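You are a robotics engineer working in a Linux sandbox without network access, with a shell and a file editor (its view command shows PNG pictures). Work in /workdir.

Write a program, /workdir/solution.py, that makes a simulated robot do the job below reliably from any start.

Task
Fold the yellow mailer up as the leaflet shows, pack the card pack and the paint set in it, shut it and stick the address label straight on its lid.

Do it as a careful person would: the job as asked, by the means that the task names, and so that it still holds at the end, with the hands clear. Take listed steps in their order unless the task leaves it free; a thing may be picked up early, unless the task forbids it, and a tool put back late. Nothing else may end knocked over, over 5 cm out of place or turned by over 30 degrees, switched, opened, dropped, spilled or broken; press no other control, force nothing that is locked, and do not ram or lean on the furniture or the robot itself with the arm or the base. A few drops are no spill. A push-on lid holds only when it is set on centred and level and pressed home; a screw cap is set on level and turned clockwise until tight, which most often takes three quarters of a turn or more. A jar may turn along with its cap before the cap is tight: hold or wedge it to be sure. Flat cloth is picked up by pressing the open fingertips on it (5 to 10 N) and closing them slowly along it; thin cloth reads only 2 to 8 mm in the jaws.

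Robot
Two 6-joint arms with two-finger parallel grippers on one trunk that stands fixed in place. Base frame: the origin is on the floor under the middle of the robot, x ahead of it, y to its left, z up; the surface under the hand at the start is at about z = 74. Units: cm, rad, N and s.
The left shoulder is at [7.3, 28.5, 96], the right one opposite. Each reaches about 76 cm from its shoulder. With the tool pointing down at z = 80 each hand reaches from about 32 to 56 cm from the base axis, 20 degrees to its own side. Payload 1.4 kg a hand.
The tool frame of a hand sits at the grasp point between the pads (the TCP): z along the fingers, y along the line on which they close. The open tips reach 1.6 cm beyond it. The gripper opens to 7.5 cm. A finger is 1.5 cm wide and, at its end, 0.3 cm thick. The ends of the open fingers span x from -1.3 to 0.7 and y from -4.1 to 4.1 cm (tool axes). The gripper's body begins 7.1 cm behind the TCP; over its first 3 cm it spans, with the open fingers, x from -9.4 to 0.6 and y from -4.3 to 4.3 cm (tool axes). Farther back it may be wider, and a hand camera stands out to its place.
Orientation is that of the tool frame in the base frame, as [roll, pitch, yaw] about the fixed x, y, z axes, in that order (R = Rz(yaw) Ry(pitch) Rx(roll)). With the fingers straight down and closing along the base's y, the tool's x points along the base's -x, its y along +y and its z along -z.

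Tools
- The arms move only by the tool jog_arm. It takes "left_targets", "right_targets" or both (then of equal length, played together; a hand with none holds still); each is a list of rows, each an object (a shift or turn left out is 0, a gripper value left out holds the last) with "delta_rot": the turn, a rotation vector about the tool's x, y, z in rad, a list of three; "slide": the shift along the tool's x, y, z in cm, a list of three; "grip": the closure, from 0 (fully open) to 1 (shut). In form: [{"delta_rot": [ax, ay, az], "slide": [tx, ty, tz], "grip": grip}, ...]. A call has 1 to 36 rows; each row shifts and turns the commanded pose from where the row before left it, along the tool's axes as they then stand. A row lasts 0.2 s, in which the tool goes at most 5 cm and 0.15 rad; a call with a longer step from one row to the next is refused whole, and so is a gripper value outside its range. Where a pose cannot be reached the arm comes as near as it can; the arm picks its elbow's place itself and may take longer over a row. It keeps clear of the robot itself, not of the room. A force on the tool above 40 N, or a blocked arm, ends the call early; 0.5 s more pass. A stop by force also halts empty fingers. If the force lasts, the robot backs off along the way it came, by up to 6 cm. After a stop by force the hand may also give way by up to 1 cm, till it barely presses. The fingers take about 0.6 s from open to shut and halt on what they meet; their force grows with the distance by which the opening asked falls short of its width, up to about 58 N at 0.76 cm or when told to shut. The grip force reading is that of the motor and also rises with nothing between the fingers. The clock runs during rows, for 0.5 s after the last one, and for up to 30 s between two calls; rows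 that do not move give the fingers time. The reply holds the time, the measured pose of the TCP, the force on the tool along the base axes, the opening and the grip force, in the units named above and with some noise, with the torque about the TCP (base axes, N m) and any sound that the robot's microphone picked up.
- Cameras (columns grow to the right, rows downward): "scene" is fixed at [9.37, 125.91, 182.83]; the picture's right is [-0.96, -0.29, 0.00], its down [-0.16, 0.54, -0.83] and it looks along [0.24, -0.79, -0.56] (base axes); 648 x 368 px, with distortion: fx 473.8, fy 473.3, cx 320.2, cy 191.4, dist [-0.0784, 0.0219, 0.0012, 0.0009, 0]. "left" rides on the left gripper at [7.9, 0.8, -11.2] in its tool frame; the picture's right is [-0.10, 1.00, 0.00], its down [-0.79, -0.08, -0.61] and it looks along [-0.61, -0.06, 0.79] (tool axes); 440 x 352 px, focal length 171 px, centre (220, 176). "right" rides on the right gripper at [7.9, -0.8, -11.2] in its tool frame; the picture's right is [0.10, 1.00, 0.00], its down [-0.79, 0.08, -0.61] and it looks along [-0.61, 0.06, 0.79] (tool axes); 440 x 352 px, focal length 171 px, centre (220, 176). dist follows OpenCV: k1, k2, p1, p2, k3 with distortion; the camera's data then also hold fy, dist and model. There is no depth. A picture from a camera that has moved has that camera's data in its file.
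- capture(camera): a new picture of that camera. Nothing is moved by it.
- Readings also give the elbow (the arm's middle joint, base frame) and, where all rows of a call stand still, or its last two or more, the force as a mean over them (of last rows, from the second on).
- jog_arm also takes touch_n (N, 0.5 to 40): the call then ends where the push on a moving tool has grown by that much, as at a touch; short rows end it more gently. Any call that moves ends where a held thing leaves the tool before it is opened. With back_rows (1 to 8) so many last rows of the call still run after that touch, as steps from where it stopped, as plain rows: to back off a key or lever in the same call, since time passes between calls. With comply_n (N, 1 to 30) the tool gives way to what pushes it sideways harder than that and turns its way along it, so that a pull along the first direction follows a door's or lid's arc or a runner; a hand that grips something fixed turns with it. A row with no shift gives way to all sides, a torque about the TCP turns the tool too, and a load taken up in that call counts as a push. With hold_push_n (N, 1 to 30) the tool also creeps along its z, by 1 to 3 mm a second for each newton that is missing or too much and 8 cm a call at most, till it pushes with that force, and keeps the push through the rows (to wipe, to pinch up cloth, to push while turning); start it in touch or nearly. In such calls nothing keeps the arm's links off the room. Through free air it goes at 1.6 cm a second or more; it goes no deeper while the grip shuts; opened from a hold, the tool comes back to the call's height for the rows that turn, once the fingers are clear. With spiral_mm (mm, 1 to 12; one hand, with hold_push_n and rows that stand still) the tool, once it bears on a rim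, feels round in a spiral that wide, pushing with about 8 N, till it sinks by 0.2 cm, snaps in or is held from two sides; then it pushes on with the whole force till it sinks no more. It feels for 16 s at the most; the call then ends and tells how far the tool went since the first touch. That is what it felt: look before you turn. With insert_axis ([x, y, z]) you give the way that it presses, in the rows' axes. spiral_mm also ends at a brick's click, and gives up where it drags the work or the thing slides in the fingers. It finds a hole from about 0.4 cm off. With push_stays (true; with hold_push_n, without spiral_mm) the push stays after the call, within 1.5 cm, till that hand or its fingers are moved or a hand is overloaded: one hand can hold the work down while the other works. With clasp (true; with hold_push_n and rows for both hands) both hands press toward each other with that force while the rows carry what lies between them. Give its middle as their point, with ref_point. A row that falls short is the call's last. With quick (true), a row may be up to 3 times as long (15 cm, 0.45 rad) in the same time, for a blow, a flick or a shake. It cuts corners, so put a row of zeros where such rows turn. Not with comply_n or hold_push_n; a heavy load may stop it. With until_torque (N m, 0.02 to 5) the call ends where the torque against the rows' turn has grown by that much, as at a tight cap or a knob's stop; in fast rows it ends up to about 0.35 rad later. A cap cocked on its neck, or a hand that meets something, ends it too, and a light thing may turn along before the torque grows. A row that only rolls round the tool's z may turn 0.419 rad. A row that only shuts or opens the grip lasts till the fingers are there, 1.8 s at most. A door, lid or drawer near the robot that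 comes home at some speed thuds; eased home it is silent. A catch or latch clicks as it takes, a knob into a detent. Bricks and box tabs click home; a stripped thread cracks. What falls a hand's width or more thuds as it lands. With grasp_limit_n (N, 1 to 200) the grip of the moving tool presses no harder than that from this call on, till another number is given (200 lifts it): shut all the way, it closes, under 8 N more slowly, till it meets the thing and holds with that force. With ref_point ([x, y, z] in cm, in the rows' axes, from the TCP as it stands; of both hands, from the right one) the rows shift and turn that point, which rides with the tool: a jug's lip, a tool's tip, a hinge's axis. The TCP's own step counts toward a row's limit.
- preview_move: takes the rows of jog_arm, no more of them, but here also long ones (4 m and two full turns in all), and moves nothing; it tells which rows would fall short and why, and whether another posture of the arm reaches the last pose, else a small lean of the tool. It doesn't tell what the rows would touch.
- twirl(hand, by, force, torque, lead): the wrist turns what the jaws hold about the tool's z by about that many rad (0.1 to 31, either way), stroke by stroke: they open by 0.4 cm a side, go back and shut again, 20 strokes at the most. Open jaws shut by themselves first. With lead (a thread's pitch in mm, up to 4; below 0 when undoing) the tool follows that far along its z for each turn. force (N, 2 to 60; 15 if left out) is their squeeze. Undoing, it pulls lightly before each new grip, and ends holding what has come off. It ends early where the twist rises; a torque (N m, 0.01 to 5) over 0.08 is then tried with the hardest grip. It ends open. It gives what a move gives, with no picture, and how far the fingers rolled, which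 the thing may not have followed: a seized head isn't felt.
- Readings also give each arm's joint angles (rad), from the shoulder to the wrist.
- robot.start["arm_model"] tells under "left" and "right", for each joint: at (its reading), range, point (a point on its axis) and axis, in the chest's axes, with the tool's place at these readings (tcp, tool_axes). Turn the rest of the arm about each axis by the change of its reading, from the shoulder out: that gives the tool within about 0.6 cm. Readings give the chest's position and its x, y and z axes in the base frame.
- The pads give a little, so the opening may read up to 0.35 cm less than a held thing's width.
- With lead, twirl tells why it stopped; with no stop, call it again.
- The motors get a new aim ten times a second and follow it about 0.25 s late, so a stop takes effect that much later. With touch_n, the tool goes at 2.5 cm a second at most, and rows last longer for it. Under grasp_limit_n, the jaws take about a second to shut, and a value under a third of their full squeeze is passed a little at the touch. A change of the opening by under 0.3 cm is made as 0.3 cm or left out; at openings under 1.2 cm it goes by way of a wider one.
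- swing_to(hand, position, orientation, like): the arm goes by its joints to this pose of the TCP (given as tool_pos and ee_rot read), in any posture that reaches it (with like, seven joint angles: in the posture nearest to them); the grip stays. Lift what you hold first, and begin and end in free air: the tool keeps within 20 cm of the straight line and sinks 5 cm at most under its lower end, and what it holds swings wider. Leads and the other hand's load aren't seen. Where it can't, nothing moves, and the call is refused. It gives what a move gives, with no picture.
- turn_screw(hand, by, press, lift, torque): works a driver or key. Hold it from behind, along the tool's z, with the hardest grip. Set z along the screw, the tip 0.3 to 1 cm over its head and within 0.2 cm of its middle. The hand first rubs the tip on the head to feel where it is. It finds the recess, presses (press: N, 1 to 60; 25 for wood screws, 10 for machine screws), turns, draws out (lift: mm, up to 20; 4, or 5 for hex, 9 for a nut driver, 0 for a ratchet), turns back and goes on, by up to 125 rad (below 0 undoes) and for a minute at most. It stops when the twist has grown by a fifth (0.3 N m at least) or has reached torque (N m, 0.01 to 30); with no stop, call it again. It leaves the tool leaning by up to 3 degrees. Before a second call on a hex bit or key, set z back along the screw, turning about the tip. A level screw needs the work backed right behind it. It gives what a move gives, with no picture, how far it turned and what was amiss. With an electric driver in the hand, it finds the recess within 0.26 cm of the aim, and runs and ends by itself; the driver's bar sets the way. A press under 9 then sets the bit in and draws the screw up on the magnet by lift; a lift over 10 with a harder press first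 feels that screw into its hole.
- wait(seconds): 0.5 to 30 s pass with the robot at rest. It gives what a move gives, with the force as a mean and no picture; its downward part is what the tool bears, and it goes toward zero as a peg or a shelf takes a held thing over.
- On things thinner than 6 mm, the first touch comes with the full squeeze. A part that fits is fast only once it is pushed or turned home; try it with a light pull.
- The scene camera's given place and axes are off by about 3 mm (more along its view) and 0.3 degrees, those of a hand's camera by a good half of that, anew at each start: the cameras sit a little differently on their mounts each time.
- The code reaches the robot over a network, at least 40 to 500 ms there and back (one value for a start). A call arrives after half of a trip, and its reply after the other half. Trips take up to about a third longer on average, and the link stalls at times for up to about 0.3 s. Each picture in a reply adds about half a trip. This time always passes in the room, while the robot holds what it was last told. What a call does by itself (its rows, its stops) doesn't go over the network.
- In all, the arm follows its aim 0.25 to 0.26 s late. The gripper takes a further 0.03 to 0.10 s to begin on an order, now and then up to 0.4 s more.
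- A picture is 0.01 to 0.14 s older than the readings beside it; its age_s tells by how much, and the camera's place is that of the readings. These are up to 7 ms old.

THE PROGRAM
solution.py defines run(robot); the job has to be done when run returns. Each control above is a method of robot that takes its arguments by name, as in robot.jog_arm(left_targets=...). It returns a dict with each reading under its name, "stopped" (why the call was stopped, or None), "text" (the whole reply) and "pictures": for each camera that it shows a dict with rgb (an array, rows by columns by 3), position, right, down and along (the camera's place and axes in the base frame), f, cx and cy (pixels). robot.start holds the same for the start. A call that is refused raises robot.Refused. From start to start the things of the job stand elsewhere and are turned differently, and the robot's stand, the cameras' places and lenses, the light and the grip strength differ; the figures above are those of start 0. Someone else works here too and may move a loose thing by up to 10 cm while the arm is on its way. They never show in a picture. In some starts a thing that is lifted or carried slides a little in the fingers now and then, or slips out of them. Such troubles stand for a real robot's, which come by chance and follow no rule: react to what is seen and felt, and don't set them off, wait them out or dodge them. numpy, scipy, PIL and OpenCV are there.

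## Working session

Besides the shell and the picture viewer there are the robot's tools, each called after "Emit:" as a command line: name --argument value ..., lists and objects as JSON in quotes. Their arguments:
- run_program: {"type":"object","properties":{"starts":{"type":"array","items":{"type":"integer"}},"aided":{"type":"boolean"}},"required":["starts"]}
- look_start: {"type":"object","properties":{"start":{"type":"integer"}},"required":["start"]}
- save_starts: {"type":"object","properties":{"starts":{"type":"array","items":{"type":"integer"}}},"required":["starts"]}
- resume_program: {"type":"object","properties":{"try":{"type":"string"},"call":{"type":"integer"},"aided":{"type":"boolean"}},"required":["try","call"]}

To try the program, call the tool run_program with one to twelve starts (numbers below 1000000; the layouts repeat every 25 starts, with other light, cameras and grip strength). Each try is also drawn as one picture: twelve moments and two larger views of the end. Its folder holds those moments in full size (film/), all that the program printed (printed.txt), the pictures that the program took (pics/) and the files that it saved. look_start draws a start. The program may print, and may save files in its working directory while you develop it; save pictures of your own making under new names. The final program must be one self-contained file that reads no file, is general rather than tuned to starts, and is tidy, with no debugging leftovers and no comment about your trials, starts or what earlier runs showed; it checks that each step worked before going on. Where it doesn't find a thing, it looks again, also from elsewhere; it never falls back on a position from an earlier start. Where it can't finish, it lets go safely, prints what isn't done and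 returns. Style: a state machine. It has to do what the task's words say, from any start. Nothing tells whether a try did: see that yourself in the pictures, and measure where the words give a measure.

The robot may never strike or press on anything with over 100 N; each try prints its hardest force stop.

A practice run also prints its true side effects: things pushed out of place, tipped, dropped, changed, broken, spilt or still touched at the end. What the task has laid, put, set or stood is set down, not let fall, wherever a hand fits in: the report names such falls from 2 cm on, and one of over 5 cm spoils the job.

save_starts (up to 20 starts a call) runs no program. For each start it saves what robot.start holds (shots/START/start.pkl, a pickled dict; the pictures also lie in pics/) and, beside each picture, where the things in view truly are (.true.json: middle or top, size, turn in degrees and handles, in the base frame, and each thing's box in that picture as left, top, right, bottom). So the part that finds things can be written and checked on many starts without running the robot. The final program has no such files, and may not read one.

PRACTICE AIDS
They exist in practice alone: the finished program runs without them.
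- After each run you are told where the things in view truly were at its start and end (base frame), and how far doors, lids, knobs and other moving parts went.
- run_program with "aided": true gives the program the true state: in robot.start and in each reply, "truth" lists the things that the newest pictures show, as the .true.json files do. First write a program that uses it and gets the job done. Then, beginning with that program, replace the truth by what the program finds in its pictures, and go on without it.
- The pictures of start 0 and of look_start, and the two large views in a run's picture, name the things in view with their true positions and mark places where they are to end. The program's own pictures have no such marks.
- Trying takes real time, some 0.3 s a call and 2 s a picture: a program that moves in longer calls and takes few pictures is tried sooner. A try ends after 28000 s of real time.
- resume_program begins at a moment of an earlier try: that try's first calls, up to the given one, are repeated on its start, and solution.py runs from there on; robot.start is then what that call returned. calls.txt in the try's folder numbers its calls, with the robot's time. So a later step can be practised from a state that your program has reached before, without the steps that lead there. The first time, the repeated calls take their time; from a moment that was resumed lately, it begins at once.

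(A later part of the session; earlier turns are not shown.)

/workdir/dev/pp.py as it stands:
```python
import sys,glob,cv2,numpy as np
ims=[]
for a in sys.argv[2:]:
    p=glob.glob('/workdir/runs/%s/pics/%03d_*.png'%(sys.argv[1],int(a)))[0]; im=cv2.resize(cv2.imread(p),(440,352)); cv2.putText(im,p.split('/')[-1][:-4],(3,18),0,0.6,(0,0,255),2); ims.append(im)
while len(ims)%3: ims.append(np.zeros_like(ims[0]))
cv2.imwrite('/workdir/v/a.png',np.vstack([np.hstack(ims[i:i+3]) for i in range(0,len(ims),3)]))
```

```bash
cd /workdir && mkdir -p dev/src_bak16 && cp src/*.py dev/src_bak16/ && python3 dev/sheet.py 085 >/dev/null; cp v/a.png v/sheet085.png; ls runs/085_start172/pics | grep png | tail -150 | tr '\n' ' ' | sed 's/.png//g; s/_left/L/g; s/_right/R/g'
```

```text
390L 391R 395L 396R 407L 408R 419L 420R 423L 424R 435L 436R 438L 439R 453L 454R 456L 457R 475L 476R 556L 557R 559L 560R 564L 565R 567R 569R 572L 573R 577L 578R 580L 581R 585L 586R 590L 591R 595L 596R 607L 608R 610L 611R 684L 685R 689R 691L 692R 703L 704R 706L 707R 717L 718R 728L 729R 731R 733L 734R 743L 744R 752L 753R 755R 758L 762R 764R 767L 769L 770R 774L 775R 782L 783R 785R 787R 789L 790R 795L 796R 803L 804R 806L 808R 811L 812R 825L 826R 828L 829R 850L 851R 853R 855R 857L 858R 860L 862L 865L 866R 875L 876R 878L 880L 882L 883R 885L 887L 890L 891R 899L 900R 902L 904L 906L 907R 910L 912L 915L 916R 924L 925R 927L 929L 931L 932R 934L 936L 939L 940R 947L 948R 950L 953L 955L 956R 958L 960L 963L 964R 972L 973R 975L 977L 979L 980R 990L 992L 993R 
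```

View /workdir/runs/085_start172/film.png

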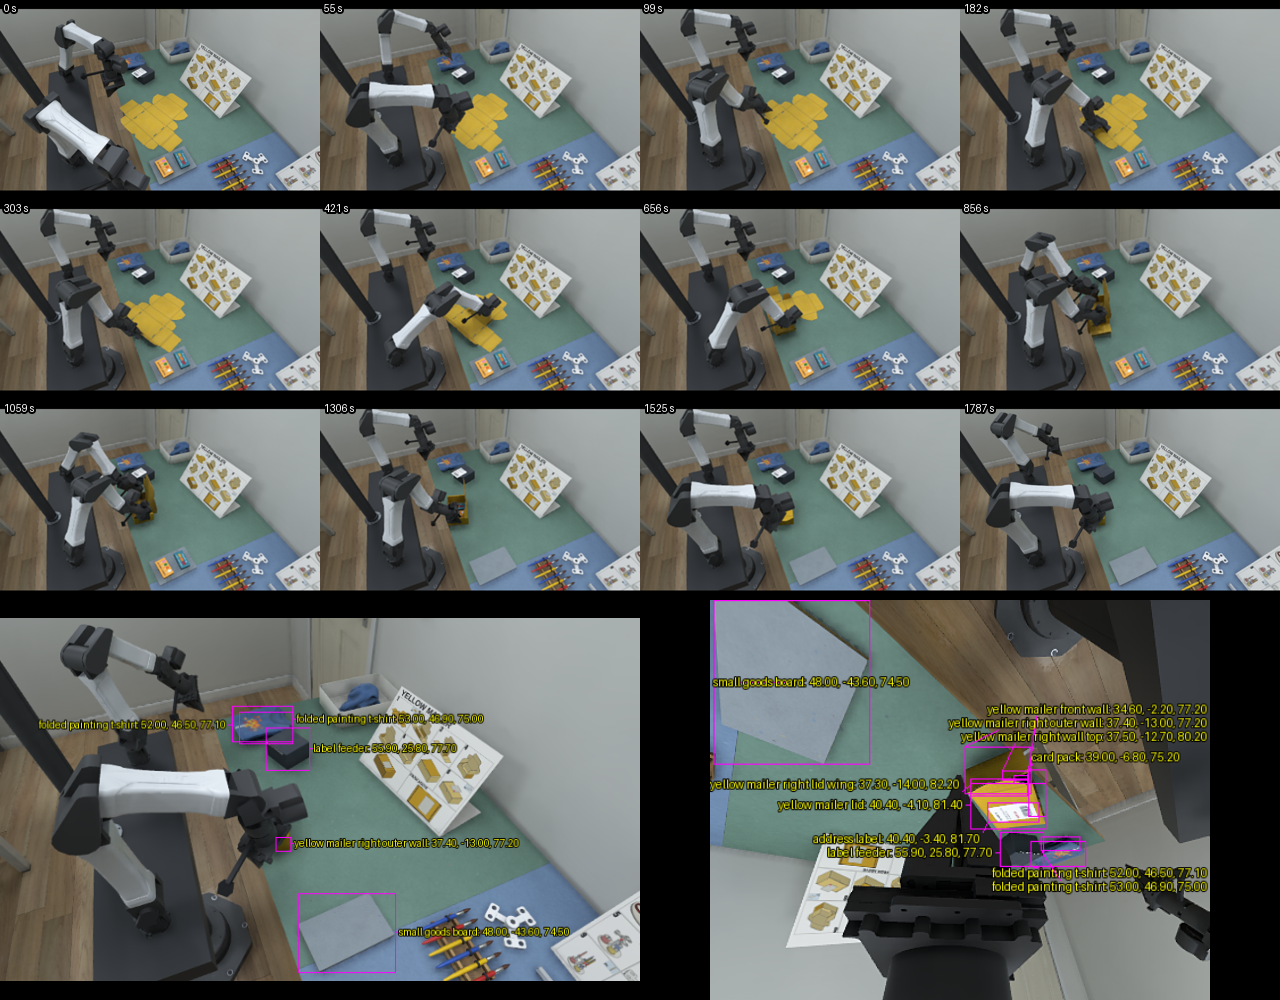

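View /workdir/v/sheet085.png

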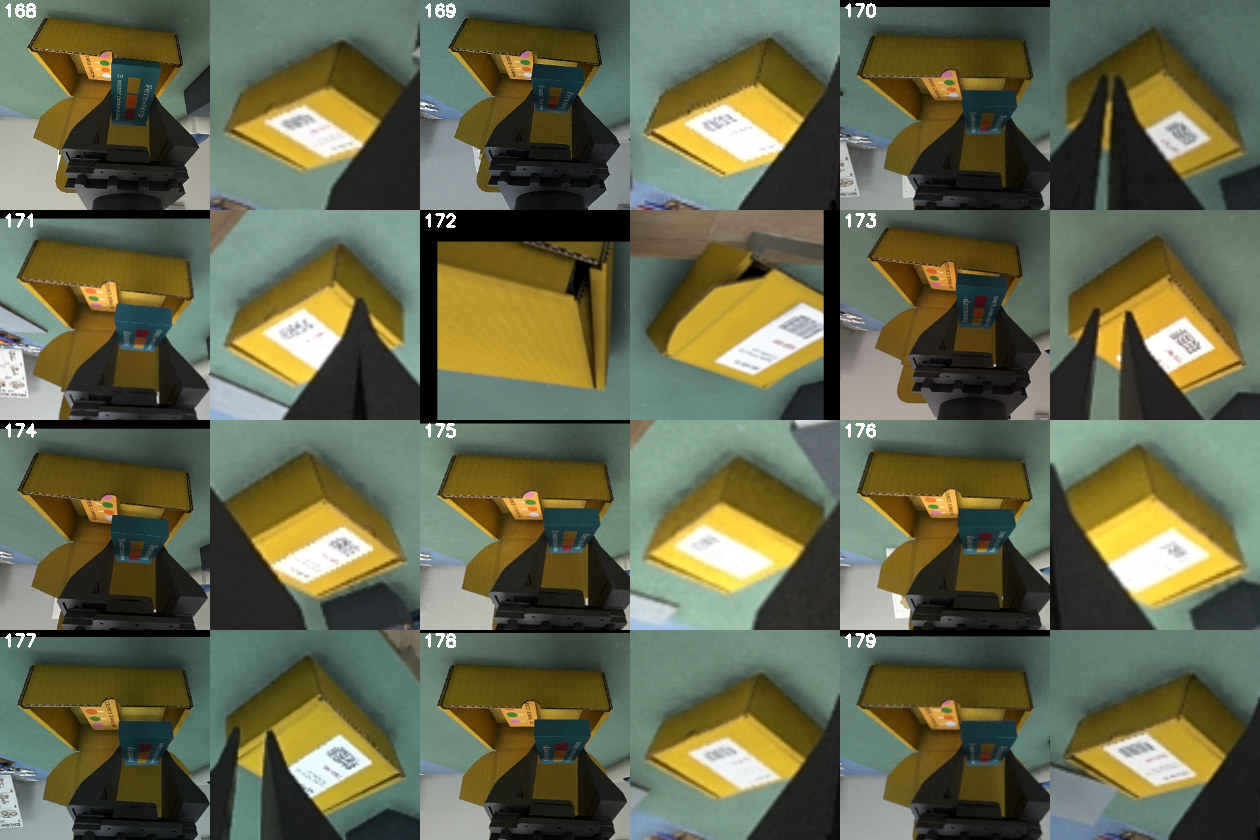

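```bash
cd /workdir && python3 dev/pp.py 085_start172 770 775 783 785 787 790 796 804 806 812 826 829 851 853 855
```

```text
(no output)
```

View /workdir/v/a.png

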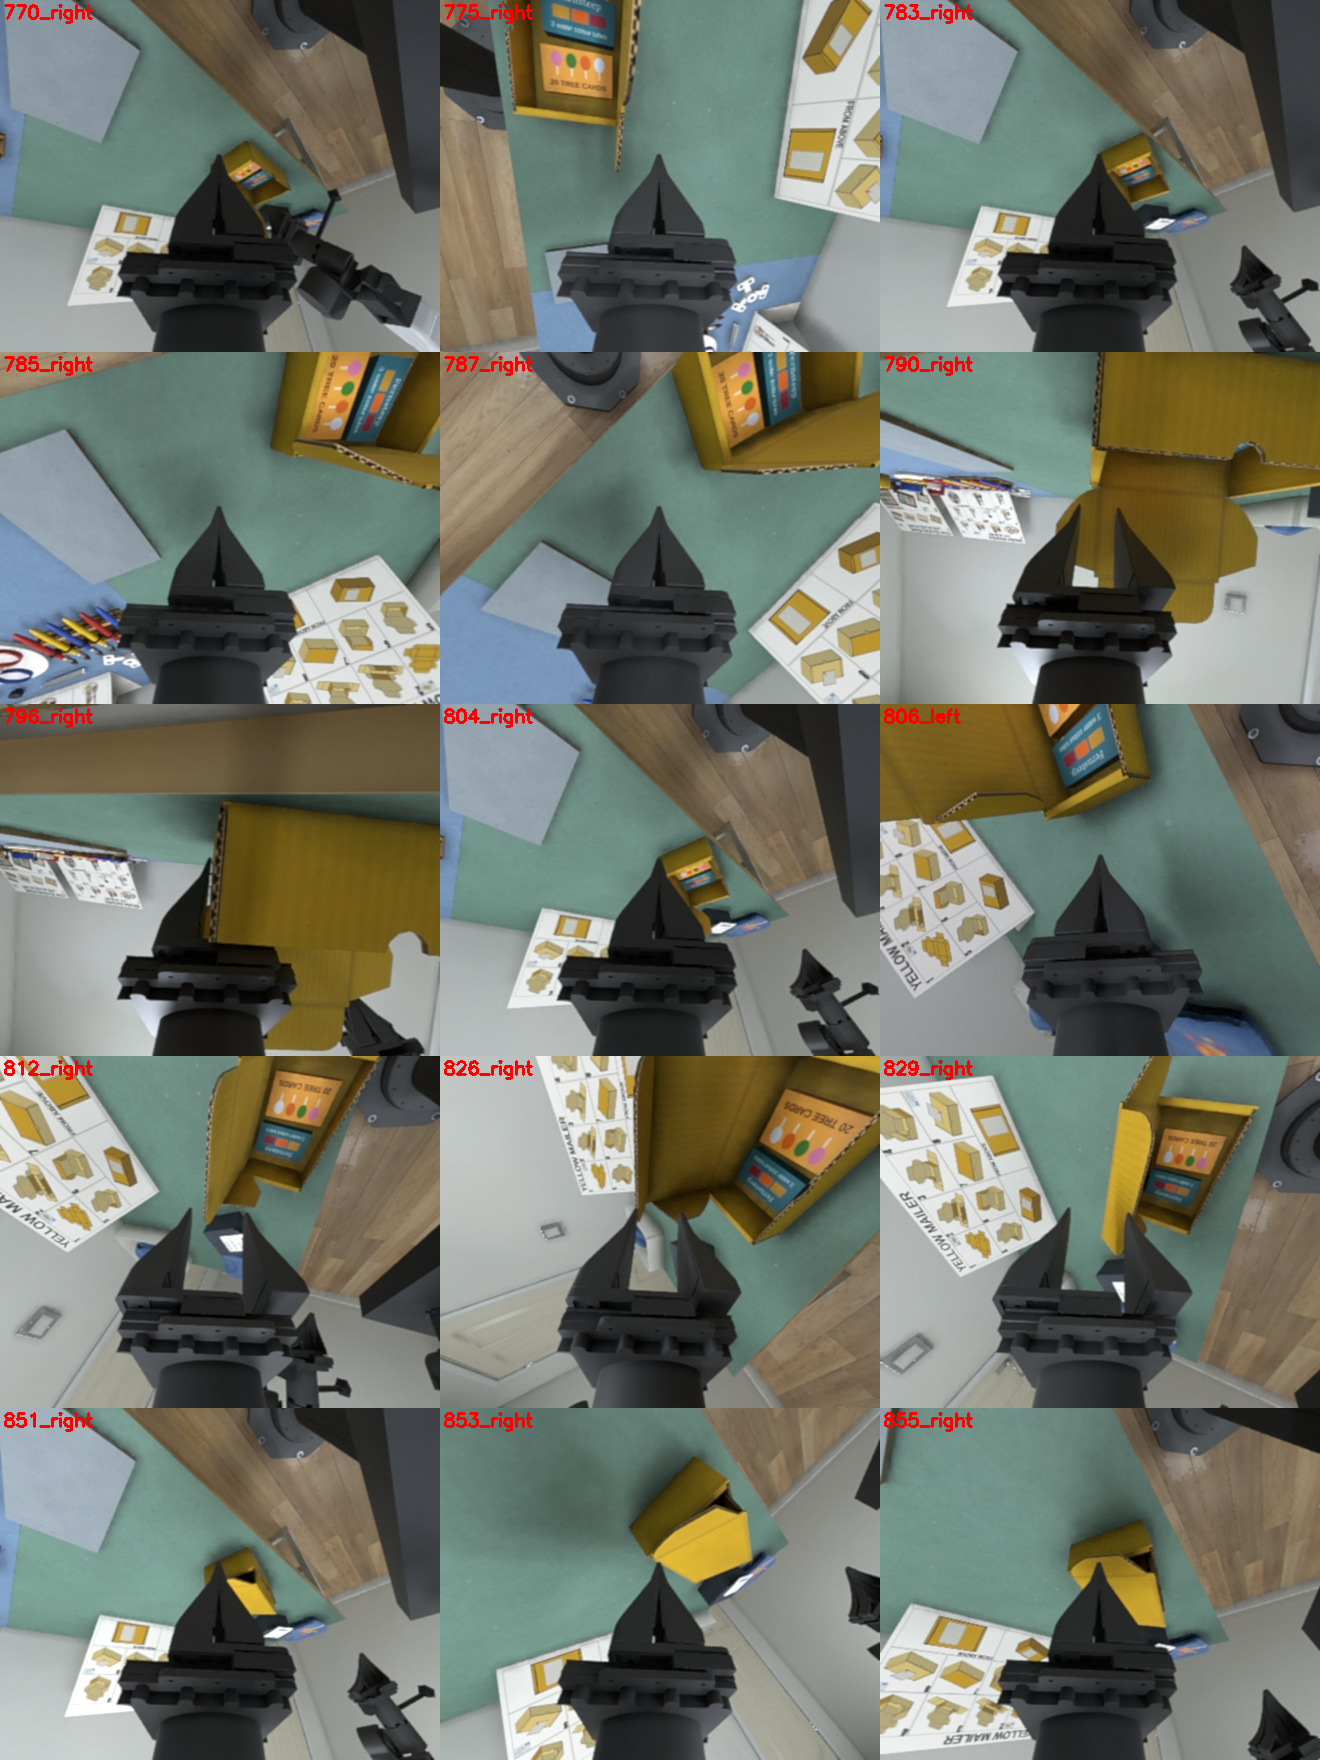

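```bash
cd /workdir && grep -n "def plan_shut" -B42 -A48 src/e_pack.py | cut -c1-140
```

```text
97-        spot, upper = apply(inv(flap) @ M, TIP * Z) - CARD / 2 * Z, -np.sign(M[:3, 1] @ flap[:3, 2])
98-        hand.busy = None
99-
100-        def at(angle, share, force):
101-            state = self.mailer.but({'tuck': angle})
102-            touch = apply(state.flap('tuck'), spot)
103-            R = turn(self.mailer.place[:3, 0], -25 * share) @ M[:3, :3]
104-            opening = 1 + 2.6 * share
105-            push = force * unit(apply(state.flap('lid'), (spot[0], 0, 0)) - touch)
106-            return pressing(tip_at(R, touch, upper * opening / 2), opening, push, upper * opening / 2)
107-
108-        self.move(hand, *(at(begin + (125 - begin) * t, t, 7) for t in np.linspace(0, 1, 9)), loose=True)
109-        self.move(hand, at(95, 1, 4), at(65, 1, 0), at(50, 1, 0), back_off(at(50, 1, 0).pose, 5), loose=True)
110-        self.mailer = self.mailer.but({'lid': 2, 'tuck': 56, 'place': self.mailer.place @ pose(None, SHOVE * Y)})
111-
112-    def corner(self, facing, lid, tuck, pitch, slack):
113-        """Jaws round the lid's edge: one fingertip on the tuck flap, the other `slack` cm off the lid."""
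114-        mailer = self.mailer.but({'lid': lid, 'tuck': tuck})
115-        R = mailer.place[:3, :3] @ turn(X, pitch) @ aim(-Z, facing * X)
116-        touch, crease = apply(mailer.flap('tuck'), (0, 3.8, -CARD / 2)), mailer.flap('tuck')[:3, 3]
117-        across, normal = -facing * R[:, 1], -mailer.flap('lid')[:3, 2]
118-        opening = max(across @ (crease - touch), normal @ (crease - touch) / (normal @ across)) + CARD / 2 + slack
119-        return tip_at(R, touch, facing * opening / 2), opening, mailer
120-
121-    def over_lid(self, facing, lid, force):
122-        """Open jaws, the hinder fingertip pressing on the lid."""
123-        R = self.mailer.place[:3, :3] @ aim(-Z, facing * X)
124-        touch = apply(self.mailer.flap('lid', lid), (0, 7.4, -CARD / 2))
125-        return pressing(tip_at(R, touch, -facing * 3), 6, -force * Z, -facing * 3)
126-
127-    def shut_path(self, stance, step):
128-        """How the lid is brought down until the tuck flap is behind the front wall, unless it is there."""
129-        (facing, pitch), lid, tuck = stance, self.mailer.angles['lid'], self.mailer.angles['tuck']
130-        if lid > 66:
131-            M = self.over_lid(facing, lid - 8, 0).pose
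132-            return [(shifted(M, 4 * Z), 6, self.mailer), (M, 6, self.mailer)]
133-        stages = np.array([(lid, tuck - 15, pitch, 2.2), (lid + 2, max(tuck, 90), pitch, 1.8),
134-                           (max(lid + 2, 10), 122, pitch - 6, 1.2), (max(lid + 2, 26), 138, pitch - 10, 0.2),
135-                           (max(lid + 2, 50), 138, 32, 0), (72, 136, 50, 0)])
136-        keys = [self.corner(facing, *stage) for stage in graded(stages, step)]
137-        return [(back_off(keys[0][0], 3), keys[0][1], self.mailer)] + keys
138-
139:    def plan_shut(self):
140-        ways = [Way(hand, self.shut_path(stance, 1), stance, stance[1] / 20)
141-                for hand in self.hands.values() for stance in product((1, -1), (15, 22, 29, 36))]
142-        return self.choose(ways, ['lid', 'tuck', 'front'], 'shut the lid')
143-
144-    def shut(self, way):
145-        """Bring the lid down with the tuck flap held in, let the flap spring out in the box and press the lid home."""
146-        hand, press = way.hand, partial(self.over_lid, way.settings[0])
147-        self.arrive(way)
148-        self.follow(hand, self.shut_path(way.settings, 0.25))
149-        self.move(hand, press(76, 4), speed=0.5, spin=0.06, loose=True)
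150-        self.move(hand, press(82, 5), press(90, 8), press(90, 15), speed=0.7)
151-        self.wait(1)
152-        self.move(hand, press(90, 0), shifted(press(90, 0).pose, 8 * Z))
153-        self.mailer = self.mailer.but({'lid': 90, 'tuck': 90})
```

```bash
cd /workdir && md5sum solution.py runs/085_start179/solution.py && grep -nE "open\(|pickle|truth|imwrite|/workdir" solution.py | head
```

```text
f628ace7a75c410914c2989389fbc460  solution.py
f628ace7a75c410914c2989389fbc460  runs/085_start179/solution.py
```

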